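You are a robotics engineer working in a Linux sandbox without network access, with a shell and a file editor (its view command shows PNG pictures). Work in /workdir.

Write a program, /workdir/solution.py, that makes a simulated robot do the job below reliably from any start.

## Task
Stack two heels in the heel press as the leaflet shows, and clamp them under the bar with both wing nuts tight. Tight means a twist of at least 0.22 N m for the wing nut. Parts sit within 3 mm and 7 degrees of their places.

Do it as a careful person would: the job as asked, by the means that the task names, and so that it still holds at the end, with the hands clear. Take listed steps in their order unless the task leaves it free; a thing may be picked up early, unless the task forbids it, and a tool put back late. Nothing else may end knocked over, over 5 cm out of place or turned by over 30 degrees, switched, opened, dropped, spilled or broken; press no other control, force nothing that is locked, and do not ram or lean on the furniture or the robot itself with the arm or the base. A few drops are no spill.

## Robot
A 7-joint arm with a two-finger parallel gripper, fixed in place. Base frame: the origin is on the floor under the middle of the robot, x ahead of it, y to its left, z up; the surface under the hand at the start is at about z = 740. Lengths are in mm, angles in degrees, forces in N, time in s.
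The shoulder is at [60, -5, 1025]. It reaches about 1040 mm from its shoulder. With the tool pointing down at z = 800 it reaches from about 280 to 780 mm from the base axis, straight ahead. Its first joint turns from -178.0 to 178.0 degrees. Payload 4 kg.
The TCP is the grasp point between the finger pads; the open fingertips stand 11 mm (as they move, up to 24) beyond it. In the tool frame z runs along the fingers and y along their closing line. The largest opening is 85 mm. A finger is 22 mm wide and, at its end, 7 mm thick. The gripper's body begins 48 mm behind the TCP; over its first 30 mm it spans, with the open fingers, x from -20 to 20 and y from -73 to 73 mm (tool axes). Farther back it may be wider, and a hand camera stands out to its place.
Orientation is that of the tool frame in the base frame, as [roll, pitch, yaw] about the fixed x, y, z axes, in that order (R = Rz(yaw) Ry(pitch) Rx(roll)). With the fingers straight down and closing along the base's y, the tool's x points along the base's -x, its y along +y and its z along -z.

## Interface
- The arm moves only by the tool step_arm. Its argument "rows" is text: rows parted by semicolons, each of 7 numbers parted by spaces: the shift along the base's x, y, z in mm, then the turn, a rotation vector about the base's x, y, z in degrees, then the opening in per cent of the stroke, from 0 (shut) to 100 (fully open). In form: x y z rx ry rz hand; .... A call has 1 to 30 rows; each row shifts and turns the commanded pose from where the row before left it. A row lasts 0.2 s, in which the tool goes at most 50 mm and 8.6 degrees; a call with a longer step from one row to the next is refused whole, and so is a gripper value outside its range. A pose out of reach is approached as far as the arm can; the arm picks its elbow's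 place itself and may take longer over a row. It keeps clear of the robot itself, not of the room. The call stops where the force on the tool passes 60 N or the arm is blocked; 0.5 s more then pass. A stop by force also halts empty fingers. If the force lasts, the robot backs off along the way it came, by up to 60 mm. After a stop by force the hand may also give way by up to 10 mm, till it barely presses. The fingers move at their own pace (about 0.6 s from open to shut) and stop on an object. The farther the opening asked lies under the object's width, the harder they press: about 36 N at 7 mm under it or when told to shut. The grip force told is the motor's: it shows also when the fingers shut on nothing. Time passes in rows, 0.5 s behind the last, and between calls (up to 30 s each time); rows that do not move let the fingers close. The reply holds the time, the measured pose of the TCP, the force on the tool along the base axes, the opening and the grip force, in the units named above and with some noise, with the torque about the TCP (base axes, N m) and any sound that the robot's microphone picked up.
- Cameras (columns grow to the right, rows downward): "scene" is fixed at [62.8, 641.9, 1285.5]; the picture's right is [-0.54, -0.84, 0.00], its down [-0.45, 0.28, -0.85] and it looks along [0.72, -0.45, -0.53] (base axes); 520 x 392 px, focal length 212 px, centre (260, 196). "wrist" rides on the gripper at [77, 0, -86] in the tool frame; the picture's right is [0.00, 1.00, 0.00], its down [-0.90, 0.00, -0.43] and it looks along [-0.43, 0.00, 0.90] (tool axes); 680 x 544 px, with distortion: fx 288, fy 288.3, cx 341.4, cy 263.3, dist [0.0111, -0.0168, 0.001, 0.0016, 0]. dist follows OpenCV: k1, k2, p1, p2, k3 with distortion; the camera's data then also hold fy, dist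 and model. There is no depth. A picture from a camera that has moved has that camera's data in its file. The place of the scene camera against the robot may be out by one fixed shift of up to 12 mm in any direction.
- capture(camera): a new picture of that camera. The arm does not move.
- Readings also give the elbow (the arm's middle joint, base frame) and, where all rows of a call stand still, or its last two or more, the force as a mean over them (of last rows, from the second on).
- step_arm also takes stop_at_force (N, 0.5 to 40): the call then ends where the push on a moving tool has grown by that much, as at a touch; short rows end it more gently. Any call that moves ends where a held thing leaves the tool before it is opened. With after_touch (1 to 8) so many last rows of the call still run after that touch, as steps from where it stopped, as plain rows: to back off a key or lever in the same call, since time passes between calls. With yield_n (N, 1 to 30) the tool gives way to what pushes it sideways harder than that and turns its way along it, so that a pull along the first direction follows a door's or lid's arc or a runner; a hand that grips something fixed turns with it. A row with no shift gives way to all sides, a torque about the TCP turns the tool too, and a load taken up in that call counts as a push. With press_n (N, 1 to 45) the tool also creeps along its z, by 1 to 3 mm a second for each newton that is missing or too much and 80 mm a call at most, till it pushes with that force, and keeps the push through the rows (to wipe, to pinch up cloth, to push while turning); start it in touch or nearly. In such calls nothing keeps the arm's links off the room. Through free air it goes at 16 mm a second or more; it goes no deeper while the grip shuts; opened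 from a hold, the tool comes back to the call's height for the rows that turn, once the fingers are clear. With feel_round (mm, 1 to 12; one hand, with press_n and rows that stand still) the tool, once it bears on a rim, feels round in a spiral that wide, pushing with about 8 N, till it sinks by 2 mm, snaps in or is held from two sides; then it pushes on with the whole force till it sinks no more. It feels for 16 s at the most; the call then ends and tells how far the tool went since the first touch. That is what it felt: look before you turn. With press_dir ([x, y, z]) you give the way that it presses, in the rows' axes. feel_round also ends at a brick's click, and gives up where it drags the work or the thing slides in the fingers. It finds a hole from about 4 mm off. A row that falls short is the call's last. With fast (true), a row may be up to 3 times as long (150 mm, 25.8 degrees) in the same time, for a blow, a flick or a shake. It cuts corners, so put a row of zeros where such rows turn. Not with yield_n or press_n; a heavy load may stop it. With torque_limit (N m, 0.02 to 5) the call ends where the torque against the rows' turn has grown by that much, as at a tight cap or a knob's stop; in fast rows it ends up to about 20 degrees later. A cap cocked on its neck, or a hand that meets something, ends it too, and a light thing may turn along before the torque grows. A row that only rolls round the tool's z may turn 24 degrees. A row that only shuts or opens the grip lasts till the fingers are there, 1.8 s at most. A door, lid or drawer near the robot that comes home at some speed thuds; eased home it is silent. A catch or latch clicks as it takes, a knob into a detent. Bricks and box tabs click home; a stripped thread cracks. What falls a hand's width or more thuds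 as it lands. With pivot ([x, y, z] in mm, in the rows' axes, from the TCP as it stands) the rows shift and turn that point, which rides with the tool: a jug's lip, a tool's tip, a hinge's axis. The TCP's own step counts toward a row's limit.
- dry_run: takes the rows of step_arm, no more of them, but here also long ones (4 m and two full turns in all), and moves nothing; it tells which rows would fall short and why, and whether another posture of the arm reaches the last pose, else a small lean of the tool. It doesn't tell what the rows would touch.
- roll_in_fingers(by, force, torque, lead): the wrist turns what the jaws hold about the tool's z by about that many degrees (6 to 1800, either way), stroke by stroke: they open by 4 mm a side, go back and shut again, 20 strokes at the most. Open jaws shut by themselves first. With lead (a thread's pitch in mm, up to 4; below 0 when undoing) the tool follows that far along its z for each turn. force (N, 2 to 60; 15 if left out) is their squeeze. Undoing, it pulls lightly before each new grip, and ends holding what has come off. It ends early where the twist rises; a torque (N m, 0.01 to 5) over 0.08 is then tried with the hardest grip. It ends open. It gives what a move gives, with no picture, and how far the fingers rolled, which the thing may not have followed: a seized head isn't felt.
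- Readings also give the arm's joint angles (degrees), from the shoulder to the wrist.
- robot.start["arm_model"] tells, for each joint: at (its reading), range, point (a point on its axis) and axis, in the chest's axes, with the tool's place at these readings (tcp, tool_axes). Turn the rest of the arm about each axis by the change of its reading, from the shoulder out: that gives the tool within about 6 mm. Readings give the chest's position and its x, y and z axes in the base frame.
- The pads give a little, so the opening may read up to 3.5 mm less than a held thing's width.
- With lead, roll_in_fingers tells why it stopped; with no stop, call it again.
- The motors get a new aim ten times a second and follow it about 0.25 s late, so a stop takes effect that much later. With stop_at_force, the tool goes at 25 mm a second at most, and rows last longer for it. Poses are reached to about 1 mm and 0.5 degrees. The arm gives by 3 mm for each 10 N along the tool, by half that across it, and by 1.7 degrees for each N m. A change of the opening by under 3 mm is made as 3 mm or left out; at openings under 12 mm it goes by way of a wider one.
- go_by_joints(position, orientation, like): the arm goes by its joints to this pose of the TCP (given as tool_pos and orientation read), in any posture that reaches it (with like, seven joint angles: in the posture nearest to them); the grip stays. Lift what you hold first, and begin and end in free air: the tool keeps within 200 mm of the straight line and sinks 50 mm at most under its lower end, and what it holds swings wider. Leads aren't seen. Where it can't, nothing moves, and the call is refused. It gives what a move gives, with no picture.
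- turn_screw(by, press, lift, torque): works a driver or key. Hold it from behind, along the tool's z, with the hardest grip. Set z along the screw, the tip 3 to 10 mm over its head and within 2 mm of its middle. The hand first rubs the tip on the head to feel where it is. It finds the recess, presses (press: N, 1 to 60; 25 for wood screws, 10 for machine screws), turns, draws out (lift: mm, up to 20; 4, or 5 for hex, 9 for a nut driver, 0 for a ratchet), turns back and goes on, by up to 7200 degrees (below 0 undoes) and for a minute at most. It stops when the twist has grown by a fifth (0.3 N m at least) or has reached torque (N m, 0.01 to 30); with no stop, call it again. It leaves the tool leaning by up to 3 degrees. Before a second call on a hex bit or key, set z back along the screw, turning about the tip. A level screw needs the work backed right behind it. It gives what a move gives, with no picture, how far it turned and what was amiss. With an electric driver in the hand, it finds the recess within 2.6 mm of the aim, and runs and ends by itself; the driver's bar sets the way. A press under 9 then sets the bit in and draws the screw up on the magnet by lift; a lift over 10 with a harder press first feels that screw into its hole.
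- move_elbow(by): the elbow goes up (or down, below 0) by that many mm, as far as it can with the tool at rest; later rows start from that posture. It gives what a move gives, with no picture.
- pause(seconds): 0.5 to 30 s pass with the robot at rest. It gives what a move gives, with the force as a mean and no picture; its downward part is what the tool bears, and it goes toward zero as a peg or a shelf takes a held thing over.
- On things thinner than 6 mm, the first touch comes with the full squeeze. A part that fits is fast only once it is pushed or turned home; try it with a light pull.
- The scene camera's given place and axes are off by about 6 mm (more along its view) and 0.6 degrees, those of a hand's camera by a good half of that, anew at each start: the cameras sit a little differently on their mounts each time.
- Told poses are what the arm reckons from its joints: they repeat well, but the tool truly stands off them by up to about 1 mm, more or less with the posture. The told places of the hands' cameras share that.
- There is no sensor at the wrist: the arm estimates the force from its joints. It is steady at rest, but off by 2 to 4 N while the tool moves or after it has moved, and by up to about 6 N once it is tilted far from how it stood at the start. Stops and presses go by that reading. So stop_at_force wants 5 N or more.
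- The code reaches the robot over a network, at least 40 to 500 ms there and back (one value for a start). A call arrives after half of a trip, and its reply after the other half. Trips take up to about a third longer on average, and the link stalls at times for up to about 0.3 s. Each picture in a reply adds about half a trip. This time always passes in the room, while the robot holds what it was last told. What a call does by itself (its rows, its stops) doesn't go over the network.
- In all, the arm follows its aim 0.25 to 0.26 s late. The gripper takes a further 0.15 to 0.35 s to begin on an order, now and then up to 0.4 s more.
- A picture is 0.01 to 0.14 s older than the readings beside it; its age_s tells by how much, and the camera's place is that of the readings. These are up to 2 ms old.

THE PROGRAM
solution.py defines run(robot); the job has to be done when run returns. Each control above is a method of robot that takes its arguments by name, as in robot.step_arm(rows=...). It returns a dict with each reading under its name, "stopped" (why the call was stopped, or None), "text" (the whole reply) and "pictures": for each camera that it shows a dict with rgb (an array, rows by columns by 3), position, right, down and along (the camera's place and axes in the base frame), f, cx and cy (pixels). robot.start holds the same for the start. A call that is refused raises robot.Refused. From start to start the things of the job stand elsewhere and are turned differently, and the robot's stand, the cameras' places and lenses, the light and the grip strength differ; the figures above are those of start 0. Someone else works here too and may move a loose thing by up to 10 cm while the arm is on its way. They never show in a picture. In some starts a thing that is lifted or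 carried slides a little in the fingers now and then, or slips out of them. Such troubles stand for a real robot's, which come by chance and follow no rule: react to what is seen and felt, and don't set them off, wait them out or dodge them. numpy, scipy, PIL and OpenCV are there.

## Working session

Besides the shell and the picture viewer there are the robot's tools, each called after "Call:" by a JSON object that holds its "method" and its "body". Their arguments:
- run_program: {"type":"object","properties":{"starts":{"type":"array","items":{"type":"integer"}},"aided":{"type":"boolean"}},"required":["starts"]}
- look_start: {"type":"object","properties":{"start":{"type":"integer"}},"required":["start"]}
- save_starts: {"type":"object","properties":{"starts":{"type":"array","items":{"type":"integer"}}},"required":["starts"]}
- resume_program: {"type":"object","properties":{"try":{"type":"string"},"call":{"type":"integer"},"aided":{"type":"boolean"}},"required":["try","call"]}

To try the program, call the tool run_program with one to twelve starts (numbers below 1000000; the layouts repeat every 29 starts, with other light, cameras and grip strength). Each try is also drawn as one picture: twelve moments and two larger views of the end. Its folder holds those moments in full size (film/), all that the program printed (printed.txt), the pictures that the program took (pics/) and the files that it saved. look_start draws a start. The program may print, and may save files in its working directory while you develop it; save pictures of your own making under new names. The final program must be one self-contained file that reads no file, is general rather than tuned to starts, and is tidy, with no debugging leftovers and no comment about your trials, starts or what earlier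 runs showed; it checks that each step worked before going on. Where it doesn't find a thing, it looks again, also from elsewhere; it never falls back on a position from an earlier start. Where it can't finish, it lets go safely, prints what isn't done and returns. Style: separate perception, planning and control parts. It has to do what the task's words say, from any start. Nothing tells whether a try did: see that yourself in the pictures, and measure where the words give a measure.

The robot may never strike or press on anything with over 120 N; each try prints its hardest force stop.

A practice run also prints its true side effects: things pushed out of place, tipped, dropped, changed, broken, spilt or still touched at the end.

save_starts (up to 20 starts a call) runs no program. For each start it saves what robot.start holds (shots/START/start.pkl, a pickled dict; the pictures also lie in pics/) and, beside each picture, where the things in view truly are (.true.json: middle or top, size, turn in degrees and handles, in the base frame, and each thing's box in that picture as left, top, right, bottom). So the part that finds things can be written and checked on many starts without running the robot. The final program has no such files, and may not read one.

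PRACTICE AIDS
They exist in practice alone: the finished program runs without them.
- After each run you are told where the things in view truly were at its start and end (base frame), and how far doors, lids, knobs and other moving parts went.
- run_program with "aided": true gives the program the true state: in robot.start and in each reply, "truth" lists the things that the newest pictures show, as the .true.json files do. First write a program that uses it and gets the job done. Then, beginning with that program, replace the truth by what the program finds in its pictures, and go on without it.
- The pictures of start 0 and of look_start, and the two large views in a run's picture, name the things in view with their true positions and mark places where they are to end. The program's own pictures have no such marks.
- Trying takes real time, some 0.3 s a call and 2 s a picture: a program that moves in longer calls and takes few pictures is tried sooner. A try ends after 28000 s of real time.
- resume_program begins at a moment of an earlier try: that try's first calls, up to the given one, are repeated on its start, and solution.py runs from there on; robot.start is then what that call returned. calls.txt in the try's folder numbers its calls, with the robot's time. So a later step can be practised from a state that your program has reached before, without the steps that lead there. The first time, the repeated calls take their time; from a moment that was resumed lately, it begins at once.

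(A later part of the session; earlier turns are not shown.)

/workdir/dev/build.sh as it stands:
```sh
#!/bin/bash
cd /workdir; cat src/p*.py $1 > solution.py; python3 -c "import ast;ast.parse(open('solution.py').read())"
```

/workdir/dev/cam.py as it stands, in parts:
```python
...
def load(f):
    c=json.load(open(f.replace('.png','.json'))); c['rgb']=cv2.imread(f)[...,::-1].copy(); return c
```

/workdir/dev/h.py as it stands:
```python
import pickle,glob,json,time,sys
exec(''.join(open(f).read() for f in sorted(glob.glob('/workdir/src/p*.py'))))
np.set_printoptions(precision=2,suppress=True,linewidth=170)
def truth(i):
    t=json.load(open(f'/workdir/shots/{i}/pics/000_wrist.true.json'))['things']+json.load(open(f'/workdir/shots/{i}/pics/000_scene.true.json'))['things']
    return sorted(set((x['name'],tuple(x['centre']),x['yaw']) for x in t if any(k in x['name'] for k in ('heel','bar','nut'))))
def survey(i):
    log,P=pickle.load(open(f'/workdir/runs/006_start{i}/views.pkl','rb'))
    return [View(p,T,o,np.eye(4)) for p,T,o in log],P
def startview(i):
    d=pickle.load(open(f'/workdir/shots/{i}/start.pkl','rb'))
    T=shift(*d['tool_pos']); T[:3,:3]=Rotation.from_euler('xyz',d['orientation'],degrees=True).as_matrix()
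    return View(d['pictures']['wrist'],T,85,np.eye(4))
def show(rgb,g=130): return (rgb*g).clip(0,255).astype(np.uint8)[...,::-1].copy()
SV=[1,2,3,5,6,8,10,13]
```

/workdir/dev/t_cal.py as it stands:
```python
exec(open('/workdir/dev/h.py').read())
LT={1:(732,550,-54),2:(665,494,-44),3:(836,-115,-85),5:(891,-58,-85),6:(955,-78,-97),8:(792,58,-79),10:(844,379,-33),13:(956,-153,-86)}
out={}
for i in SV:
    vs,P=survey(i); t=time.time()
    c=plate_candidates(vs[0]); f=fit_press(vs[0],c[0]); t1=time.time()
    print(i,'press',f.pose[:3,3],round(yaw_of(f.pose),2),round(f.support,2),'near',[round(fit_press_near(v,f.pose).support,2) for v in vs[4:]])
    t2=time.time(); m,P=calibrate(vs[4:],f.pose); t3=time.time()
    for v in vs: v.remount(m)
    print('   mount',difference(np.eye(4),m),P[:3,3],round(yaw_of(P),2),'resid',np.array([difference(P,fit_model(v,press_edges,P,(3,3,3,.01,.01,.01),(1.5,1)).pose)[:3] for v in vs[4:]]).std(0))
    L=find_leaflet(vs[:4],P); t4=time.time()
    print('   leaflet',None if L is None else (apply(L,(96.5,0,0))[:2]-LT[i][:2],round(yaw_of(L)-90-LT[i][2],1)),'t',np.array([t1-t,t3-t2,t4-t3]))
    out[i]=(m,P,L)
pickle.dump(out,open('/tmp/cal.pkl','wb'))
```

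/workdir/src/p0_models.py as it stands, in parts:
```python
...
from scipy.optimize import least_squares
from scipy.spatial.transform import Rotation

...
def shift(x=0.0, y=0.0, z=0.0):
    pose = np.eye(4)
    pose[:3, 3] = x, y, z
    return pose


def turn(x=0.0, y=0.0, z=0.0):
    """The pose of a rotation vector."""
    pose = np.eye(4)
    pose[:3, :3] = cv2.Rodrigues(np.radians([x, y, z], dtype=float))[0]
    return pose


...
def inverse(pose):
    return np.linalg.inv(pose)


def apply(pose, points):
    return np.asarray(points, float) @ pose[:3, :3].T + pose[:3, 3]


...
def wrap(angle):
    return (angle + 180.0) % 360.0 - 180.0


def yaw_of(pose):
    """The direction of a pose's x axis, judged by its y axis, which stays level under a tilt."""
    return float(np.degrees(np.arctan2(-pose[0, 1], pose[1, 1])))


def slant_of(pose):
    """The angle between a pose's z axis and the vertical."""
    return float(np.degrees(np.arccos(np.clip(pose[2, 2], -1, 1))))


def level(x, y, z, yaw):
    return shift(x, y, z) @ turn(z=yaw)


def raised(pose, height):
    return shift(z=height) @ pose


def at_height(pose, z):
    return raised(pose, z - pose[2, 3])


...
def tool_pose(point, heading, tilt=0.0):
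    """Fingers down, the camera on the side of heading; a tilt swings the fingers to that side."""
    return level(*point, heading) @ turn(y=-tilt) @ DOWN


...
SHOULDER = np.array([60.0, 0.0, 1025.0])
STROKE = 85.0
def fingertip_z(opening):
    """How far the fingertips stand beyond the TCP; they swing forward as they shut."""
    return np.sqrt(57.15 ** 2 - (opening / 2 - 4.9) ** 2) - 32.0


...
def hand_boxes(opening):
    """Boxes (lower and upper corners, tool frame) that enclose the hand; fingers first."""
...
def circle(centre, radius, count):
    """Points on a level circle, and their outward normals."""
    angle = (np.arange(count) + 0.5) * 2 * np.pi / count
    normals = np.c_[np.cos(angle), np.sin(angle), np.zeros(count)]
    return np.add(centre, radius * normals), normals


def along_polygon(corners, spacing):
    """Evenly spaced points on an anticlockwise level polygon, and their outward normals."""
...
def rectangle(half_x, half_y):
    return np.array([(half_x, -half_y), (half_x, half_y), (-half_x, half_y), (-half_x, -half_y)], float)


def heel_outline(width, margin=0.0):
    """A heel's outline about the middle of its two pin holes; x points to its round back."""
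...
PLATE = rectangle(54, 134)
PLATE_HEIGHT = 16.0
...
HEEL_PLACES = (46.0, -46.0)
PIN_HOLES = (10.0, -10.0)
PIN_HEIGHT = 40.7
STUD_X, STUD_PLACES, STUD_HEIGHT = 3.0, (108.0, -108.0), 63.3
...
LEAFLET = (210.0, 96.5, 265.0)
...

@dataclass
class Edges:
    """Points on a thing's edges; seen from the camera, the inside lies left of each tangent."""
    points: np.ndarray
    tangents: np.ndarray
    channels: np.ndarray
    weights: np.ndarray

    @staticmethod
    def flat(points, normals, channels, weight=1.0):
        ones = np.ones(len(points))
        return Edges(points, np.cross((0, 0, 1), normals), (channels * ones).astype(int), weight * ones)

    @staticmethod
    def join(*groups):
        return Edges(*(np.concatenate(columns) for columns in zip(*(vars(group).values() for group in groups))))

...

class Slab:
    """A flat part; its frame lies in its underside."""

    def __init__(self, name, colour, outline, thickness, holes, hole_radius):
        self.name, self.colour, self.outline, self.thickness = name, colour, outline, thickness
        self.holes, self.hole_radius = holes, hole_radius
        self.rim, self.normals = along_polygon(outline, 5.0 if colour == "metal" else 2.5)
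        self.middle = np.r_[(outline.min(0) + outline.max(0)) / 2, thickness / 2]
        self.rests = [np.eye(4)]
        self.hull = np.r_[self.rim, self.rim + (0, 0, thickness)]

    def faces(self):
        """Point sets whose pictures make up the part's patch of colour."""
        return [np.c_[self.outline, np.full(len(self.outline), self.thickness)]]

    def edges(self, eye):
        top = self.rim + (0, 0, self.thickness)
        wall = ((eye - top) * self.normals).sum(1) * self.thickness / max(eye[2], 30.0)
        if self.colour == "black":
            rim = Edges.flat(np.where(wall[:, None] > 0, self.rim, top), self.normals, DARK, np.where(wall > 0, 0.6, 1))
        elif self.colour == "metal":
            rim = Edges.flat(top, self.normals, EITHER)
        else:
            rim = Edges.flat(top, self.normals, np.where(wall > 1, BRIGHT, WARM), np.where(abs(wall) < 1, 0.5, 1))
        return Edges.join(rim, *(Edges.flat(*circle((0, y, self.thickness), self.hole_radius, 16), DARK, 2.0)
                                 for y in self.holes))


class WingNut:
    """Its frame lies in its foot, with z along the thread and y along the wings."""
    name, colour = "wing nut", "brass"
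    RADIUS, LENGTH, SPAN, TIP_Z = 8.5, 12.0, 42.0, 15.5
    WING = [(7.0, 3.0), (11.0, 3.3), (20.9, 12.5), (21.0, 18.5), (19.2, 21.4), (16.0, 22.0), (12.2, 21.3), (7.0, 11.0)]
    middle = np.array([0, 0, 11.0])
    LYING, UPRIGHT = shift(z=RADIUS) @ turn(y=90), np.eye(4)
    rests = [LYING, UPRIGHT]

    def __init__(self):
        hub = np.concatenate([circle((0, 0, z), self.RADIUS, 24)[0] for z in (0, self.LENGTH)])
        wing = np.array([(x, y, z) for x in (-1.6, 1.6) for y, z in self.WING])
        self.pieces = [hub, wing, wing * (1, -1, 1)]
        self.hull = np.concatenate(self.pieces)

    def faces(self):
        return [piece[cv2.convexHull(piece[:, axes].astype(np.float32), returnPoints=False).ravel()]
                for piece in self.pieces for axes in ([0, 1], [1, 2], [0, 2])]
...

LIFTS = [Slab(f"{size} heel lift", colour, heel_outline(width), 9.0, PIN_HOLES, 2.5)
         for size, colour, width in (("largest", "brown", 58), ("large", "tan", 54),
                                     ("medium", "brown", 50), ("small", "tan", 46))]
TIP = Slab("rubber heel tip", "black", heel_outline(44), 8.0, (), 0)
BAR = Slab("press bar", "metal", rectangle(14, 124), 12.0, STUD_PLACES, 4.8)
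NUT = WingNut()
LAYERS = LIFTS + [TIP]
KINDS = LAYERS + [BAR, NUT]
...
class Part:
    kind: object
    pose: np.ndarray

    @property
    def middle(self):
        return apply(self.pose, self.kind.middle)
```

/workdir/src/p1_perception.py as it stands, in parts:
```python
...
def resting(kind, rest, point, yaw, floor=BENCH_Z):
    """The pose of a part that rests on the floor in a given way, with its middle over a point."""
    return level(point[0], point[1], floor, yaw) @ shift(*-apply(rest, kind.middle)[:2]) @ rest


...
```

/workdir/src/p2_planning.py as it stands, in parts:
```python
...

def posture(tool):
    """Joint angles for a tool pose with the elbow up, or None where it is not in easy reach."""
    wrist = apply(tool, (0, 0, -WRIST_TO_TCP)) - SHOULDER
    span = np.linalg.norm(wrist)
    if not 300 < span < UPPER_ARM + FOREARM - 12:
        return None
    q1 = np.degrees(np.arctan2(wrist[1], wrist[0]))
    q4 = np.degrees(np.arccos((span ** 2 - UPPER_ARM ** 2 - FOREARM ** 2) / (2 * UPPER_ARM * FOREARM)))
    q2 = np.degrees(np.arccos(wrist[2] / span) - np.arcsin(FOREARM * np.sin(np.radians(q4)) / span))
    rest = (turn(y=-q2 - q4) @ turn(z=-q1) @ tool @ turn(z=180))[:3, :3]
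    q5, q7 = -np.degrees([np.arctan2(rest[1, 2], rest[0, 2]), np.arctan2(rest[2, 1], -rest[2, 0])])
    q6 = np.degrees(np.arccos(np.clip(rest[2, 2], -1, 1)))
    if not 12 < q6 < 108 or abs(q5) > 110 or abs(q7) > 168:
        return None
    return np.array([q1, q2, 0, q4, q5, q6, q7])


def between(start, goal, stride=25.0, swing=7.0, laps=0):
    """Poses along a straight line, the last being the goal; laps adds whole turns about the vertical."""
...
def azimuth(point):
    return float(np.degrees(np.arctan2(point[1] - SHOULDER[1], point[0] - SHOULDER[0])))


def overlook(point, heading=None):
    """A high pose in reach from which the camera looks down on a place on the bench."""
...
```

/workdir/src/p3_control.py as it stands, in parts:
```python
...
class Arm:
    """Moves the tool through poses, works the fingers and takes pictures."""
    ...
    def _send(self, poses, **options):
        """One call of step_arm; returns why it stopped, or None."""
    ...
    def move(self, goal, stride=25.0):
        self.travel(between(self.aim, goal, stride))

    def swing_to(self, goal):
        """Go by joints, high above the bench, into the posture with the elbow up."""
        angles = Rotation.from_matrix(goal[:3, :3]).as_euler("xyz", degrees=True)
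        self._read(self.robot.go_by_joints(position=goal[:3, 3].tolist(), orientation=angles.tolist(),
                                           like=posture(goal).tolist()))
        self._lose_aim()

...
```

View /workdir/start0/pics/000_scene.png

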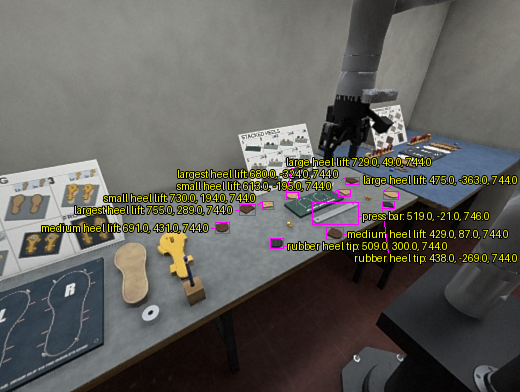

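View /workdir/start0/pics/000_wrist.png

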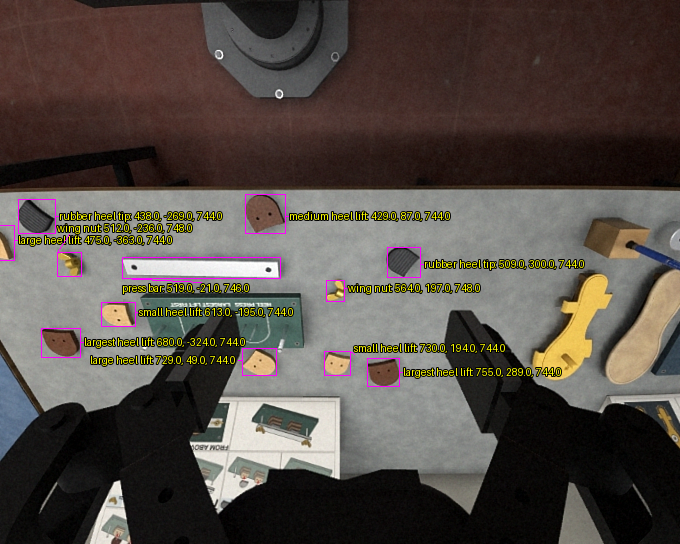

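```bash
cd /workdir; ls runs/005_start0 runs/005_start0/pics runs/006_start1 runs/006_start1/pics shots/0 shots/0/pics; python3 - <<'E'
import json
t=json.load(open('shots/0/pics/000_wrist.true.json'))
print(t.keys())
for x in t['things']: print(x)
E
```

```text
runs/005_start0:
calls.txt
film
film.png
log.txt
pics
printed.txt
solution.py
views.pkl

runs/005_start0/pics:
000_scene.json
000_scene.png
000_wrist.json
000_wrist.png
005_scene.json
005_scene.png
006_wrist.json
006_wrist.png
009_scene.json
009_scene.png
010_wrist.json
010_wrist.png
013_scene.json
013_scene.png
014_wrist.json
014_wrist.png
017_scene.json
017_scene.png
018_wrist.json
018_wrist.png
020_scene.json
020_scene.png
021_wrist.json
021_wrist.png

runs/006_start1:
calls.txt
film
film.png
pics
printed.txt
solution.py
views.pkl

runs/006_start1/pics:
000_scene.json
000_scene.png
000_wrist.json
000_wrist.png
004_wrist.json
004_wrist.png
006_wrist.json
006_wrist.png
009_wrist.json
009_wrist.png
011_wrist.json
011_wrist.png
014_wrist.json
014_wrist.png
016_wrist.json
016_wrist.png
018_wrist.json
018_wrist.png
021_wrist.json
021_wrist.png
024_wrist.json
024_wrist.png
026_wrist.json
026_wrist.png

shots/0:
pics
start.pkl

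shots/0/pics:
000_scene.json
000_scene.png
000_scene.true.json
000_wrist.json
000_wrist.png
000_wrist.true.json
dict_keys(['time_s', 'things'])
{'name': 'largest heel lift', 'centre': [755.0, 289.0, 744.0], 'size': [58.0, 59.0, 9.0], 'yaw': -75.0, 'tilt': 0, 'foot_top_z': [740.0, 749.0], 'box': [367, 358, 399, 386]}
{'name': 'large heel lift', 'centre': [475.0, -363.0, 744.0], 'size': [54.0, 55.0, 9.0], 'yaw': 86.0, 'tilt': 0, 'foot_top_z': [740.0, 749.0], 'box': [-28, 225, 14, 260]}
{'name': 'medium heel lift', 'centre': [691.0, 431.0, 744.0], 'size': [50.0, 51.0, 9.0], 'yaw': 84.0, 'tilt': 0, 'foot_top_z': [740.0, 749.0]}
{'name': 'small heel lift', 'centre': [613.0, -195.0, 744.0], 'size': [46.0, 47.0, 9.0], 'yaw': 178.0, 'tilt': 0, 'foot_top_z': [740.0, 749.0], 'box': [101, 302, 135, 326]}
{'name': 'rubber heel tip', 'centre': [509.0, 300.0, 744.0], 'size': [44.0, 45.0, 8.0], 'yaw': 147.0, 'tilt': 0, 'foot_top_z': [740.0, 748.0], 'box': [387, 247, 420, 277]}
{'name': 'largest heel lift', 'centre': [680.0, -324.0, 744.0], 'size': [58.0, 59.0, 9.0], 'yaw': -94.0, 'tilt': 0, 'foot_top_z': [740.0, 749.0], 'box': [41, 328, 80, 357]}
{'name': 'large heel lift', 'centre': [729.0, 49.0, 744.0], 'size': [54.0, 55.0, 9.0], 'yaw': -38.0, 'tilt': 0, 'foot_top_z': [740.0, 749.0], 'box': [242, 348, 276, 375]}
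{'name': 'medium heel lift', 'centre': [429.0, 87.0, 744.0], 'size': [50.0, 51.0, 9.0], 'yaw': 110.0, 'tilt': 0, 'foot_top_z': [740.0, 749.0], 'box': [245, 194, 285, 233]}
{'name': 'small heel lift', 'centre': [730.0, 194.0, 744.0], 'size': [46.0, 47.0, 9.0], 'yaw': -107.0, 'tilt': 0, 'foot_top_z': [740.0, 749.0], 'box': [324, 351, 350, 375]}
{'name': 'rubber heel tip', 'centre': [438.0, -269.0, 744.0], 'size': [44.0, 45.0, 8.0], 'yaw': -138.0, 'tilt': 0, 'foot_top_z': [740.0, 748.0], 'box': [18, 199, 55, 233]}
{'name': 'press bar', 'centre': [519.0, -21.0, 746.0], 'size': [248.0, 28.0, 12.0], 'yaw': -91.0, 'tilt': 0, 'foot_top_z': [740.0, 752.0], 'box': [122, 257, 280, 278]}
{'name': 'wing nut', 'centre': [564.0, 197.0, 748.0], 'size': [42.0, 17.0, 22.0], 'yaw': -27.0, 'tilt': 90, 'foot_top_z': [740.0, 757.0], 'box': [326, 280, 344, 301]}
{'name': 'wing nut', 'centre': [512.0, -236.0, 748.0], 'size': [42.0, 17.0, 22.0], 'yaw': 14.0, 'tilt': 90, 'foot_top_z': [740.0, 757.0], 'box': [57, 252, 81, 276]}
```

```bash
cd /workdir
cat > dev/exp_touch.py <<'E'

import pickle,os
def run(robot):
    arm=Arm(robot)
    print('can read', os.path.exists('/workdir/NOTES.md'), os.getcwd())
    arm.move(at_height(arm.aim,1110))
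    arm.swing_to(overlook((560,60,740)))
    arm.move(tool_pose((470,190,790),0))
    def grip(o):
        arm.asked=o; arm._send([arm.aim])
    for o in (85,70,57,44,28,10):
        grip(o)
        arm.move(tool_pose((470,190,740+fingertip_z(o)+5),0))
        f0=arm.force.copy(); t0=arm.reply['clock']
        s=arm._send(between(arm.aim,raised(arm.aim,-12),0.6),stop_at_force=6)
        z=arm.pose[2,3]; f=arm.force.copy(); txt=arm.reply['text']
        arm._send([arm.aim]*3)
        print(o,round(arm.opening,1),'z',z,'model',round(740+fingertip_z(o),1),f0,f,'then',arm.pose[2,3],arm.force,round(arm.reply['clock']-t0,1),s)
        arm.move(raised(arm.aim,25))
    print(txt)
E
dev/build.sh dev/exp_touch.py
```

```text
(no output)
```

Call:
{"method": "run_program", "body": {"starts": [0]}}

```text
start 0: the program ran to its end; ended at 56 s after 33 calls; force stops 0; side effects: none; picture: runs/007_start0/film.png
truly, at the start (base frame, mm): largest heel lift middle [755.0, 289.0, 744.0], turned -75.0 degrees; large heel lift middle [475.0, -363.0, 744.0], turned 86.0 degrees; medium heel lift middle [691.0, 431.0, 744.0], turned 84.0 degrees; small heel lift middle [613.0, -195.0, 744.0], turned 178.0 degrees; rubber heel tip middle [509.0, 300.0, 744.0], turned 147.0 degrees; largest heel lift middle [680.0, -324.0, 744.0], turned -94.0 degrees; large heel lift middle [729.0, 49.0, 744.0], turned -38.0 degrees; medium heel lift middle [429.0, 87.0, 744.0], turned 110.0 degrees; small heel lift middle [730.0, 194.0, 744.0], turned -107.0 degrees; rubber heel tip middle [438.0, -269.0, 744.0], turned -138.0 degrees; press bar middle [519.0, -21.0, 746.0], turned -91.0 degrees; wing nut middle [564.0, 197.0, 748.0], turned -27.0 degrees; wing nut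 middle [512.0, -236.0, 748.0], turned 14.0 degrees
truly, at the end (base frame, mm): largest heel lift middle [755.0, 289.0, 744.0], turned -75.0 degrees; large heel lift middle [475.0, -363.0, 744.0], turned 86.0 degrees; medium heel lift middle [691.0, 431.0, 744.0], turned 84.0 degrees; small heel lift middle [613.0, -195.0, 744.0], turned 178.0 degrees; rubber heel tip middle [509.0, 300.0, 744.0], turned 147.0 degrees; largest heel lift middle [680.0, -324.0, 744.0], turned -94.0 degrees; large heel lift middle [729.0, 49.0, 744.0], turned -38.0 degrees; medium heel lift middle [429.0, 87.0, 744.0], turned 110.0 degrees; small heel lift middle [730.0, 194.0, 744.0], turned -107.0 degrees; rubber heel tip middle [438.0, -269.0, 744.0], turned -138.0 degrees; press bar middle [519.0, -21.0, 746.0], turned -91.0 degrees; wing nut middle [564.0, 197.0, 748.0], turned -27.0 degrees; marking pen middle [463.0, 610.0, 821.0], turned 90.0 degrees
can read True /workdir/runs/007_start0
85 85.2 z 750.7 model 751.0 [1.7 0.2 1.3] [ 1.  -0.3  0.6] then 750.8 [ 1.1 -0.3  0.5] 4.8 stopped in row 16: the force on the tool changed by as much as was asked; the commanded pose now lies on the row's line, as far along as the tool got
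70 70.5 z 756.2 model 756.6 [3.  0.6 0.7] [1.5 0.3 2.1] then 756.2 [1.3 0.3 1.7] 4.5 stopped in row 13: the force on the tool changed by as much as was asked; the commanded pose now lies on the row's line, as far along as the tool got
57 57.2 z 759.4 model 760.0 [ 2.3 -0.1  0.8] [1.6 0.5 1.6] then 759.4 [1.9 0.3 1.1] 4.7 stopped in row 15: the force on the tool changed by as much as was asked; the commanded pose now lies on the row's line, as far along as the tool got
44 44.5 z 761.9 model 762.5 [1.1 0.1 0.8] [ 0.8 -0.9  1.6] then 761.9 [ 0.9 -0.9  1.1] 4.9 stopped in row 16: the force on the tool changed by as much as was asked; the commanded pose now lies on the row's line, as far along as the tool got
28 27.9 z 763.8 model 764.4 [ 1.8  1.6 -0.4] [0.8 0.6 1.5] then 763.8 [0.8 0.8 0.9] 4.4 stopped in row 14: the force on the tool changed by as much as was asked; the commanded pose now lies on the row's line, as far along as the tool got
10 10.4 z 764.1 model 765.1 [2.2 0.8 1. ] [1.2 0.5 1.9] then 764.1 [1.2 0.6 1.5] 5.0 stopped in row 17: the force on the tool changed by as much as was asked; the commanded pose now lies on the row's line, as far along as the tool got
clock: 54.3
tool_pos: [470.7, 190.0, 764.1]
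orientation: [-179.9, 0.0, 0.1]
wrist_force: [1.2, 0.5, 1.9]
ft_torque: [-0.08, 0.26, 0.19]
gripper_width: 10.0
gripper_force: 0.0
joint angles: [23.2, 42.0, -2.1, 105.1, 2.3, 32.8, -26.5]
elbow: [321.0, 105.9, 1337.1]
joints allow a turn about the tool's z of: [210.0, -260.0]
chest position: [-0.1, -0.0, 1024.8]
chest axes: [[1.0, 0.0, 0.0], [0.0, 1.0, 0.0], [0.0, 0.0, 1.0]]
stopped in row 17: the force on the tool changed by as much as was asked; the commanded pose now lies on the row's line, as far along as the tool got
```

```bash
cd /workdir; python3 - <<'E'
import re
p='src/p0_models.py'; s=open(p).read()
s=s.replace("- 32.0\n","- 32.5\n")
s=s.replace('''class Slab:
    """A flat part; its frame lies in its underside."""

    def __init__(self, name, colour, outline, thickness, holes, hole_radius):
        self.name, self.colour, self.outline, self.thickness = name, colour, outline, thickness
        self.holes, self.hole_radius = holes, hole_radius
''','''@dataclass
class Pinch:
    """A place on a part for the pads: the middle between them, the turn of their line from y, and their gap."""
    point: tuple
    yaw: float
    width: float
    fits_press: bool = True


class Slab:
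    """A flat part; its frame lies in its underside."""

    def __init__(self, name, colour, outline, thickness, holes, hole_radius, pinches):
        self.name, self.colour, self.outline, self.thickness = name, colour, outline, thickness
        self.holes, self.hole_radius, self.pinches = holes, hole_radius, pinches
''')
s=s.replace('''    rests = [LYING, UPRIGHT]
''','''    rests = [LYING, UPRIGHT]
    pinches = [Pinch((0, 0, TIP_Z), yaw, SPAN) for yaw in (0, 180)]
''')
s=s.replace('''LIFTS = [Slab(f"{size} heel lift", colour, heel_outline(width), 9.0, PIN_HOLES, 2.5)
         for size, colour, width in (("largest", "brown", 58), ("large", "tan", 54),
                                     ("medium", "brown", 50), ("small", "tan", 46))]
TIP = Slab("rubber heel tip", "black", heel_outline(44), 8.0, (), 0)
BAR = Slab("press bar", "metal", rectangle(14, 124), 12.0, STUD_PLACES, 4.8)
''','''def heel_layer(name, colour, width, thickness, holes):
    """Between the press's studs the fingers have room only at a heel's breast and back, not at its sides."""
    pinches = [Pinch((width / 2 - 18.7, 0, thickness - 2.5), yaw, width - 0.7) for yaw in (90, -90)]
    pinches += [Pinch((width / 2 - 23, 0, thickness - 2.5), yaw, width, False) for yaw in (0, 180)]
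    return Slab(name, colour, heel_outline(width), thickness, holes, 2.5, pinches)


LIFTS = [heel_layer(f"{size} heel lift", colour, width, 9.0, PIN_HOLES)
         for size, colour, width in (("largest", "brown", 58), ("large", "tan", 54),
                                     ("medium", "brown", 50), ("small", "tan", 46))]
TIP = heel_layer("rubber heel tip", "black", 44, 8.0, ())
BAR = Slab("press bar", "metal", rectangle(14, 124), 12.0, STUD_PLACES, 4.8,
           [Pinch((0, side * y, 8), side * 90, 28, y > 0) for y in (13, -10, -25, 28) for side in (1, -1)])
''')
s+='''
    @property
    def lying(self):
        return self.kind is NUT and slant_of(self.pose) > 45
'''
open(p,'w').write(s)
E
cat >> src/p2_planning.py <<'E'


def surface_points(outline, low, high, spacing):
    """Points on the walls and the top of an upright prism."""
    rim = along_polygon(outline, spacing)[0]
    walls = [rim + (0, 0, z) for z in np.linspace(low, high, int((high - low) / spacing) + 2)]
    middle = rim.mean(0)
    return np.concatenate(walls + [middle + share * (rim - middle) + (0, 0, high) for share in (0.1, 0.3, 0.5, 0.7, 0.85)])


def press_points():
    posts = [((STUD_X, y, 0), 4.0, STUD_HEIGHT) for y in STUD_PLACES]
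    posts += [((0, y + hole, 0), 2.0, PIN_HEIGHT) for y in HEEL_PLACES for hole in PIN_HOLES]
    return np.concatenate([surface_points(PLATE, -PLATE_HEIGHT, 0, 6.0)]
                          + [circle(foot, radius, 6)[0] + (0, 0, z) for foot, radius, height in posts
                             for z in np.linspace(0, height, 12)])


def leaflet_points():
    half, depth, height = LEAFLET
    along, across = (grid.ravel() for grid in np.meshgrid(np.linspace(0, 2, 39), np.linspace(-half, half, 29)))
    return np.c_[along * depth, across, height * (1 - abs(along - 1))]


class Scene:
    """What is known of the bench: the press, the leaflet, the parts and other people's things."""

    def __init__(self, press, leaflet):
        self.press, self.leaflet = press, leaflet
        self.floor = press[2, 3] - PLATE_HEIGHT
        self.travel_z = press[2, 3] + STUD_HEIGHT + 45
        self.loose, self.placed = [], []
        self.foreign = np.zeros((0, 3))
        self.footing = apply(press, np.c_[PLATE, np.zeros(4)])[:, :2]
        self.fixed = [(apply(press, press_points()), 0.0)]
        if leaflet is not None:
            self.fixed.append((apply(leaflet, leaflet_points()), 14.0))

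    def obstacles(self, without=()):
        """Points on things, each with the room to leave around it."""
        groups = self.fixed + [(self.foreign, 12.0)]
        groups += [(apply(part.pose, part.kind.hull), 0.0) for part in self.loose + self.placed if part not in without]
        return np.concatenate([np.c_[points, np.full(len(points), room)] for points, room in groups])

    def place_of(self, kind, side):
        """Where a part is to end, on the left (0) or the right (1) of the press."""
        if kind in LAYERS:
            return self.press @ shift(0, HEEL_PLACES[side], sum(layer.thickness for layer in LAYERS[:LAYERS.index(kind)]))
        top = sum(layer.thickness for layer in LAYERS)
        return self.press @ (shift(STUD_X, 0, top) if kind is BAR else shift(STUD_X, STUD_PLACES[side], STUD_HEIGHT))


def clearance(tool, opening, obstacles, floor):
    """The least gap between the hand and things, less the room due; only the fingers' ends may come close."""
    boxes = hand_boxes(round(opening))
    room = np.where(boxes[:, 1, 2] > fingertip_z(round(opening)) - 10, 0.0, 4.0)
    drop = np.minimum(boxes[:, 0] * tool[2, :3], boxes[:, 1] * tool[2, :3]).sum(1)
    least = (tool[2, 3] + drop - floor - room)[room > 0].min()
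    local = apply(inverse(tool), obstacles[:, :3])
    near = (np.abs(local[:, 0] - 25) < 115) & (np.abs(local[:, 1]) < 130) & (local[:, 2] < 60)
    if near.any():
        gaps = np.maximum(boxes[:, 0] - local[near, None], local[near, None] - boxes[:, 1]).clip(0)
        least = min(least, (np.linalg.norm(gaps, axis=2) - room - obstacles[near, 3:]).min())
    return least


@dataclass
class Grip:
    """The tool's pose for taking a part, the pads' gap on it and the opening to come down with."""
    part: Part
    pinch: Pinch
    tilt: float
    tool: np.ndarray
    opening: float = STROKE

    @property
    def held(self):
        return inverse(self.tool) @ self.part.pose


def grip_on(part, pinch, tilt, floor):
    """The grip whose pads cover a pinch, with their lowest corner just off the floor."""
    point = apply(part.pose, pinch.point)
    lowest = 1.7 if part.lying or part.kind is not NUT else 6.0
    inset = max(5.0, 11 - abs(tilt) / 5)
    sine, cosine = np.sin(np.radians(abs(tilt))), np.cos(np.radians(tilt))
    depth = (point[2] - floor - lowest - inset * sine) / cosine
    tool = tool_pose(point, yaw_of(part.pose) + pinch.yaw, tilt)
    return Grip(part, pinch, tilt, tool @ shift(np.sign(tilt) * (11 - inset), 0, depth - fingertip_z(pinch.width)))


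def room_at(scene, obstacles, tool, width):
    """The widest useful opening with which the hand can come down to a pose, and the gap left; or None."""
    if posture(tool) is None or posture(at_height(tool, scene.travel_z)) is None:
        return None
    best = None
    for play in (7.0, 4.5, 2.5):
        gap = min(clearance(raised(tool, up), opening, obstacles, scene.floor)
                  for up, opening in ((0, width + 2 * play), (0, width), (12, width + 2 * play), (40, width + 2 * play)))
        if gap > 1.2 and (best is None or min(gap, play) > best[1]):
            best = width + 2 * play, min(gap, play)
        if gap > play:
            break
    return best


STANDING_TILT = 60.0


def onward_grips(scene, part):
    """Grips with which a part can go straight to the press; for a lying nut, those that can stand it up."""
    if part.lying:
        return [grip_on(part, pinch, STANDING_TILT, scene.floor) for pinch in NUT.pinches
                if part.pose[:2, 2] @ level(0, 0, 0, yaw_of(part.pose) + pinch.yaw)[:2, 0] < 0]
    return [grip_on(part, pinch, tilt, scene.floor) for pinch in part.kind.pinches if pinch.fits_press
            for tilt in ((0,) if part.kind is NUT else (0, 10))]


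def shifting_grips(scene, part):
    """All grips with which a part can be moved to another place on the bench."""
    return [grip_on(part, pinch, tilt, scene.floor) for pinch in part.kind.pinches for tilt in (0, 15, -15, 25, -25, 35, 45)]


def best_grip(scene, grips, without=()):
    """Of some grips on one part, the most upright one that has room; or None."""
    best, best_score = None, -np.inf
    obstacles = scene.obstacles([grips[0].part, *without])
    for grip in grips:
        room = room_at(scene, obstacles, grip.tool, grip.pinch.width)
        if room is not None:
            off_centre = np.linalg.norm(np.subtract(grip.pinch.point, grip.part.kind.middle))
            score = room[1] - abs(grip.tilt) / 7 - abs(posture(grip.tool)[6]) / 90 - off_centre / 5
            if score > best_score:
                best, best_score, grip.opening = grip, score, room[0]
    return best


def free_spots(scene, part):
    """Points on the bench among the job's things, the roomiest and handiest first, with the room around each."""
    x, y = (grid.ravel() for grid in np.meshgrid(np.arange(-260, 161, 20), np.arange(-440, 441, 20)))
    spots = apply(at_height(scene.press, scene.floor), np.c_[x, y, 0 * x])
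    footing = cv2.convexHull(scene.footing.astype(np.float32))
    inside = np.array([cv2.pointPolygonTest(footing, spot, True) for spot in spots[:, :2].tolist()])
    room = cKDTree(scene.obstacles([part])[:, :2]).query(spots[:, :2])[0]
    reach = np.linalg.norm(spots[:, :2] - SHOULDER[:2], axis=1)
    usable = (inside > 0) & (room > 40) & (reach > 360) & (reach < 690)
    score = np.minimum(room, 80) + np.minimum(inside, 40) - abs(reach - 520) / 8
    score -= np.linalg.norm(spots - part.middle, axis=1) / 25
    return spots[usable][np.argsort(-score[usable])]


def plan_set_down(scene, part, held, width, rest, avoid=None):
    """Where to set a held part down, resting in a given way, so that it can go on from there.

    Returns the part's pose and the opening for letting go, or None.
    """
    obstacles = scene.obstacles([part])
    tree = cKDTree(obstacles[:, :2])
    for spot in free_spots(scene, part)[:150]:
        if avoid is not None and np.linalg.norm(spot[:2] - avoid[:2]) < 110:
            continue
        options = []
        for yaw in azimuth(spot) + np.arange(0, 360, 30):
            there = Part(part.kind, resting(part.kind, rest, spot, yaw, scene.floor))
            tool = there.pose @ inverse(held)
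            if posture(tool) is None or tree.query(apply(there.pose, part.kind.hull)[:, :2])[0].min() < 15:
                continue
            room = room_at(scene, obstacles, tool, width)
            onward = room and room[1] > 4 and best_grip(scene, onward_grips(scene, there), [part])
            if onward and onward.opening > onward.pinch.width + 8 and onward.tilt in (0, STANDING_TILT):
                strain = sum(abs(posture(pose)[[4, 6]]).sum() for pose in (tool, onward.tool))
                options.append((strain, there.pose, room[0]))
        if options:
            return min(options, key=lambda option: option[0])[1:]
    return None


def hover_for(scene, tool):
    """A pose at travel height from which the camera has a clear view of what a grip aims at."""
    return at_height(tool @ shift(z=-110), scene.travel_z)


def plan_route(scene, start, goal, opening, load=None, without=()):
    """Poses that lead at travel height to above a goal, clear of things and within the joints' ranges.

    The load holds points of what is carried, in the tool frame.
    """
    obstacles = scene.obstacles(without)
    obstacles = obstacles[obstacles[:, 2] > scene.floor + 30]
    tree = cKDTree(obstacles[:, :3])
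    first, last = (at_height(pose, max(pose[2, 3], scene.travel_z)) for pose in (start, goal))

    def passable(poses):
        angles = [posture(pose, slack=8) for pose in poses]
        if any(joints is None for joints in angles) or np.abs(np.diff(angles, axis=0)).max(initial=0) > 60:
            return False
        return all(clearance(pose, opening, obstacles, scene.floor) > 0
                   and (load is None or tree.query(apply(pose, load))[0].min() > 6) for pose in poses[1::2])

    def drawn_in(pose, by):
        outward = azimuth(pose[:3, 3])
        return shift(*-apply(turn(z=outward), (by, 0, 0))) @ pose

    for ins, outs in ((0, 0), (60, 0), (0, 60), (60, 60), (130, 60), (60, 130), (130, 130), (200, 200)):
        a, b = drawn_in(first, ins), drawn_in(last, outs)
        for bulge, laps in itertools.product((False, True), (0, 1, -1)):
            middle = between(a, b, laps=laps)
            if bulge:
                middle = [on_arc(pose, a, b, (index + 1) / len(middle)) for index, pose in enumerate(middle)]
            poses = [first] + between(first, a)[:ins] + middle + between(b, last)[:outs]
            if passable(poses):
                return between(start, first)[:-1] + poses
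    return None


def on_arc(pose, start, goal, share):
    """A pose of a straight way, pushed out so that its distance from the shoulder changes evenly."""
    radii = [np.linalg.norm(each[:2, 3] - SHOULDER[:2]) for each in (pose, start, goal)]
    outward = (1 - share) * radii[1] + share * radii[2] - radii[0]
    return shift(*apply(turn(z=azimuth(pose[:3, 3])), (outward, 0, 0))) @ pose
E
python3 - <<'E'
p='/workdir/src/p2_planning.py'; s=open(p).read()
s=s.replace('''def posture(tool):
    """Joint angles for a tool pose with the elbow up, or None where it is not in easy reach."""''','''def posture(tool, slack=0.0):
    """Joint angles for a tool pose with the elbow up, or None where it is not in easy reach."""''')
s=s.replace("FOREARM - 12:","FOREARM - 14 + slack:")
s=s.replace("if not 12 < q6 < 108 or abs(q5) > 110 or abs(q7) > 168:","if not 18 - slack < q6 < 104 + slack or abs(q5) > 95 + slack or abs(q7) > 155 + slack:")
open(p,'w').write(s)
p='/workdir/src/p0_models.py'; s=open(p).read()
s=s.replace("from scipy.spatial.transform","from scipy.spatial import cKDTree\nfrom scipy.spatial.transform")
open(p,'w').write(s)
E
cat > dev/t_plan.py <<'E'
exec(open('/workdir/dev/h.py').read())
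cal=pickle.load(open('/tmp/cal.pkl','rb'))
KN={k.name:k for k in KINDS}
def scene_of(i):
    m,P,L=cal[i]; sc=Scene(P,L)
    for n,c,y in truth(i):
        if n not in KN: continue
        k=KN[n]
        if k is NUT: pose=resting(k,k.LYING,c,y-90,sc.floor)
        else: pose=resting(k,np.eye(4),c,y+90,sc.floor)
        p=Part(k,pose)
        if all(np.linalg.norm(p.middle-q.middle)>10 for q in sc.loose): sc.loose.append(p)
    sc.footing=np.r_[sc.footing,[p.middle[:2] for p in sc.loose]]
    return sc
if __name__=='__main__':
  for i in SV:
    sc=scene_of(i); out=[]; t=time.time(); cur=hover_for(sc,tool_pose(sc.press[:3,3],yaw_of(sc.press)))
    def go(goal,o):
        global cur
        r=plan_route(sc,cur,goal,o)
        if r is None: out.append('NOROUTE')
        cur=goal
    for k in KINDS:
        for side,p in enumerate([p for p in sc.loose if p.kind is k]):
            txt=k.name.split()[0]+':'
            for step in range(4):
                g=best_grip(sc,onward_grips(sc,p)); rest=k.rests[-1]
                if g and not p.lying:
                    txt+='D%d/%d'%(g.tilt,g.opening-g.pinch.width); go(g.tool,g.opening)
                    T=sc.place_of(k,side)@inverse(g.held)
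                    if k is not NUT and k is not BAR:
                        if room_at(sc,sc.obstacles([p]),T,g.pinch.width) is None: txt+='!NOROOM'
                        go(T,g.pinch.width)
                    sc.loose.remove(p); sc.placed.append(Part(k,sc.place_of(k,side))); break
                if not g:
                    g=best_grip(sc,shifting_grips(sc,p)); rest=k.rests[0]
                    if not g: txt+='BLOCKED'; break
                go(hover_for(sc,g.tool),g.opening); go(g.tool,g.opening)
                r=plan_set_down(sc,p,g.held,g.pinch.width,rest)
                txt+='s%d/%d '%(g.tilt,g.opening-g.pinch.width)
                if r is None: txt+='NOSPOT'; break
                go(r[0]@inverse(g.held),g.pinch.width); p.pose=r[0]
            out.append(txt)
    print(i,'%.0fs'%(time.time()-t),' | '.join(out))
E
ls /tmp/cal.pkl || python3 dev/t_cal.py; python3 dev/t_plan.py
```

```text
/tmp/cal.pklTraceback (most recent call last):
  File "/workdir/dev/t_plan.py", line 1, in <module>
    exec(open('/workdir/dev/h.py').read())
    ~~~~^^^^^^^^^^^^^^^^^^^^^^^^^^^^^^^^^^
  File "<string>", line 2, in <module>
  File "<string>", line 252, in <module>
  File "<string>", line 260, in WingNut
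NameError: name 'TIP_Z' is not defined
```

```bash
cd /workdir; python3 - <<'E'
p='src/p0_models.py'; s=open(p).read()
s=s.replace("    pinches = [Pinch((0, 0, TIP_Z), yaw, SPAN) for yaw in (0, 180)]","    pinches = [Pinch((0, 0, TIP_Z), 0, SPAN), Pinch((0, 0, TIP_Z), 180, SPAN)]")
open(p,'w').write(s)
E
python3 dev/t_plan.py
```

```text
1 1s largest:s25/14 D0/14 | largest:D0/14 | large:D0/14 | large:D0/14 | medium:s15/14 D0/14 | medium:D0/14 | small:D0/14 | small:D0/14 | rubber:D0/14 | rubber:D0/14 | press:D0/14 | wing:BLOCKED | wing:s0/14 s60/14 D0/14
2 1s largest:D0/14 | largest:D0/14 | large:s15/14 D0/14 | large:D0/14 | medium:D0/14 | medium:D0/14 | small:D0/14 | small:D0/14 | rubber:D0/14 | rubber:D0/14 | press:D0/5 | wing:BLOCKED | NOROUTE | wing:s15/9 s60/14 D0/14
3 1s largest:D0/14 | largest:D0/14 | large:D0/14 | large:D0/14 | medium:D0/14 | medium:D0/14 | small:D0/14 | small:D0/14 | rubber:D0/14 | rubber:D0/14 | press:D0/9 | wing:s0/14 s60/14 D0/14 | wing:s60/14 D0/14
5 1s largest:D0/14 | largest:D0/14 | large:D0/9 | large:D10/14 | medium:D0/14 | medium:s15/14 D0/14 | small:D0/14 | small:s45/14 D0/14 | rubber:D0/14 | rubber:D0/14 | press:D0/14 | wing:s0/14 s60/14 D0/14 | NOROUTE | wing:s25/14 s60/14 D0/14
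6 1s largest:D0/14 | largest:D0/14 | large:D10/14 | large:s25/14 D0/14 | medium:D0/14 | medium:D0/14 | small:D0/14 | small:D0/14 | rubber:D10/14 | rubber:s15/14 D0/14 | press:D0/14 | NOROUTE | wing:s0/14 s60/14 D0/14 | NOROUTE | wing:s0/14 s60/14 D0/14
8 1s largest:D0/14 | largest:D0/14 | large:D0/14 | large:D0/14 | medium:D0/14 | medium:D0/14 | small:D0/14 | small:s0/14 D0/14 | rubber:D0/14 | rubber:D0/14 | press:D0/14 | NOROUTE | wing:s0/14 s60/14 D0/14 | NOROUTE | wing:s0/14 s60/14 D0/14
10 1s largest:s15/14 D0/14 | largest:D10/14 | large:BLOCKED | large:D0/14 | medium:D0/14 | medium:D0/14 | small:D0/14 | small:D0/9 | rubber:D0/14 | rubber:D0/14 | press:D0/14 | NOROUTE | wing:s0/14 s60/14 D0/14 | NOROUTE | wing:s0/14 s60/14 D0/14
13 1s largest:D0/14 | largest:s15/14 D0/14 | large:D0/14 | large:D0/14 | medium:D10/14 | medium:s45/14 D0/14 | small:D0/14 | small:D0/14 | rubber:D0/14 | rubber:D0/14 | press:D0/14 | wing:s0/14 s60/14 D0/14 | wing:s0/14 s60/14 D0/14
```

```bash
cd /workdir; cat > /tmp/a.py <<'E'
__name__='x'
exec(open('/workdir/dev/t_plan.py').read())
for i,k in ((1,NUT),(2,NUT),(10,LIFTS[1]),(6,NUT),(8,NUT)):
    sc=scene_of(i)
    for p in sc.loose:
        if p.kind is k:
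            print(i,k.name,'press',apply(inverse(sc.press),p.middle),round(yaw_of(p.pose)-yaw_of(sc.press)),'leaf',apply(inverse(sc.leaflet),p.middle),'r',round(np.linalg.norm(p.middle[:2]-SHOULDER[:2])),'yaw-az',round(wrap(yaw_of(p.pose)-azimuth(p.middle))))
            ob=sc.obstacles([q for q in sc.loose if q is p or k is NUT])
            print('    ',[(g.pinch.yaw,g.tilt,round(clearance(g.tool,g.pinch.width+5,ob,sc.floor),1), posture(hover_for(sc,g.tool)) is not None) for g in shifting_grips(sc,p) if posture(g.tool) is not None])
E
python3 /tmp/a.py | sed 's/np.float64//g'
```

```text
1 wing nut press [-80.04 132.73  -7.5 ] 29 leaf [-285.08  102.37    7.64] r 510 yaw-az 21
     [(0, 0, (0.0), True), (0, -15, (0.0), True), (0, -25, (-2.0), True)]
1 wing nut press [ 99.41 156.51  -7.5 ] -187 leaf [-111.53  153.85    7.64] r 691 yaw-az 165
     [(0, -25, (19.6), True), (180, 0, (26.5), True), (180, 15, (23.5), True), (180, 25, (19.6), True)]
2 wing nut press [105.36  23.93  -7.5 ] 75 leaf [-39.51  99.18   8.71] r 640 yaw-az 74
     [(0, 0, (-18.0), True), (0, 15, (-16.9), True), (0, -15, (-18.0), True), (0, 25, (-13.4), True), (0, -25, (-18.0), False), (0, 35, (-13.4), True), (0, 45, (-14.0), True), (180, 0, (-18.0), True), (180, 15, (-18.0), True), (180, -15, (-16.9), True), (180, 25, (-18.0), False), (180, -25, (-13.4), True), (180, 35, (-18.0), False)]
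2 wing nut press [  68.71 -105.31   -7.5 ] 8 leaf [-78.31 -29.43   8.71] r 614 yaw-az 19
     [(0, 0, (-7.8), True), (0, 15, (4.8), True), (0, -15, (-18.0), False), (180, -15, (4.8), True)]
10 large heel lift press [236.38 194.12 -11.5 ] 5 leaf [ 99.42 280.06   4.24] r 771 yaw-az 6
     [(0, 15, (-10.9), True), (0, 25, (-12.0), True)]
10 large heel lift press [-101.51 -289.83  -11.5 ] -85 leaf [-328.67 -126.29    4.24] r 660 yaw-az -36
     [(90, 0, (34.1), True), (90, 15, (32.9), True), (90, -15, (31.4), False), (90, 25, (28.8), True), (90, 35, (23.6), True), (90, 45, (17.5), True), (-90, 0, (34.1), True), (-90, 15, (31.4), False), (-90, -15, (32.9), True), (-90, -25, (28.8), True), (0, 0, (16.2), True), (0, 15, (16.0), True), (0, 25, (15.6), True), (0, 35, (16.8), True), (180, 0, (16.2), True), (180, -15, (16.0), True), (180, -25, (15.6), True)]
6 wing nut press [-184.04  202.1    -7.5 ] 63 leaf [-396.91  224.04    8.81] r 477 yaw-az 38
     [(0, 0, (35.5), True), (0, 15, (33.4), True), (0, -15, (33.4), True), (0, 25, (30.7), True), (0, -25, (30.7), True), (180, 0, (35.5), True), (180, 15, (33.4), True), (180, -15, (33.4), True), (180, -25, (30.7), True)]
6 wing nut press [71.32 48.03 -7.5 ] 3 leaf [-124.92  101.7     8.81] r 691 yaw-az -1
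     [(0, 0, (9.5), True), (0, 15, (9.8), True), (0, 25, (9.4), True)]
8 wing nut press [ -25.85 -386.22   -7.5 ] -2 leaf [-259.66 -279.58    8.74] r 526 yaw-az 31
     [(0, 0, (35.5), True), (0, 15, (33.4), True), (0, -15, (33.4), True), (0, -25, (30.7), True), (180, 0, (35.5), True), (180, -15, (33.4), True)]
8 wing nut press [ 50.67 284.72  -7.5 ] 95 leaf [-53.24 363.39   8.74] r 645 yaw-az 58
     [(0, 0, (35.5), True), (0, 15, (33.4), True), (0, -15, (33.4), False), (0, 25, (30.7), True), (0, 35, (26.9), True), (0, 45, (22.3), True), (180, 0, (35.5), True), (180, 15, (33.4), False), (180, -15, (33.4), True), (180, -25, (30.7), True)]
```

```bash
cd /workdir; sed -i "s/if r is None: out.append('NOROUTE')/if r is None: out.append('NOROUTE'+(str([(p[:3,3],round(yaw_of(p)),round(180-slant_of(p)),posture(p,8), posture(at_height(p,sc.travel_z),8) is not None) for p in (cur,goal)]) if len(sys.argv)>1 else ''))/" dev/t_plan.py; python3 dev/t_plan.py v | tr '|' '\n' | grep NOROUTE
```

```text
 NOROUTE[(array([558.82, 172.12, 766.34]), 109, 15, array([  27.68,   49.7 ,    0.  ,   87.81,   20.64,   46.61, -113.12]), True), (array([594.92,  69.33, 864.51]), -71, 60, array([-16.4 ,  66.79,   0.  ,  56.29, -45.32,  98.69, 136.53]), True)] 
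 NOROUTE[(array([526.62, 201.58, 767.09]), -67, 25, array([  8.92,  50.74,   0.  ,  90.08, -32.08,  50.45, 127.43]), True), (array([483.21, 302.92, 864.8 ]), 113, 60, array([  59.96,   64.71,    0.  ,   61.37,   44.36,   97.15, -139.28]), True)] 
 NOROUTE[(array([535.31, 203.24, 764.35]), -67, 0, array([23.15, 47.35,  0.  , 91.37,  0.  , 41.29, 89.5 ]), True), (array([493.98, 302.29, 864.62]), 113, 60, array([  58.96,   65.62,    0.  ,   59.17,   44.78,   97.81, -138.08]), True)] 
 NOROUTE[(array([555.6 , 183.41, 764.35]), -70, 0, array([20.31, 48.4 ,  0.  , 88.76,  0.  , 42.84, 89.51]), True), (array([519.21, 284.38, 864.62]), 110, 60, array([  55.53,   66.86,    0.  ,   56.08,   45.36,   98.76, -136.41]), True)] 
 NOROUTE[(array([ 529.87, -235.76,  764.27]), -117, 0, array([-26.65,  48.15,   0.  ,  89.39,   0.  ,  42.46,  89.51]), True), (array([ 578.82, -140.24,  864.54]), 63, 60, array([   8.72,   66.56,    0.  ,   56.84,   45.22,   98.52, -136.83]), True)] 
 NOROUTE[(array([464.6 , 323.73, 764.27]), -52, 0, array([38.66, 47.47,  0.  , 91.09,  0.  , 41.44, 89.5 ]), True), (array([398.28, 408.11, 864.54]), 128, 60, array([  74.41,   65.75,    0.  ,   58.84,   44.84,   97.91, -137.91]), True)] 
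 NOROUTE[(array([411.36, 375.87, 763.78]), -44, 0, array([46.93, 47.19,  0.  , 91.92,  0.  , 40.89, 89.5 ]), True), (array([333.6 , 449.84, 864.05]), 136, 60, array([  82.87,   65.42,    0.  ,   59.79,   44.66,   97.59, -138.46]), True)] 
 NOROUTE[(array([627.34,  14.98, 763.78]), 92, 0, array([  1.51,  52.28,   0.  ,  79.43,   0.  ,  48.29, -89.55]), True), (array([631.03, -92.29, 864.05]), -88, 60, array([-31.83,  71.89,   0.  ,  43.95, -47.48, 102.45, 130.01]), True)] 
```

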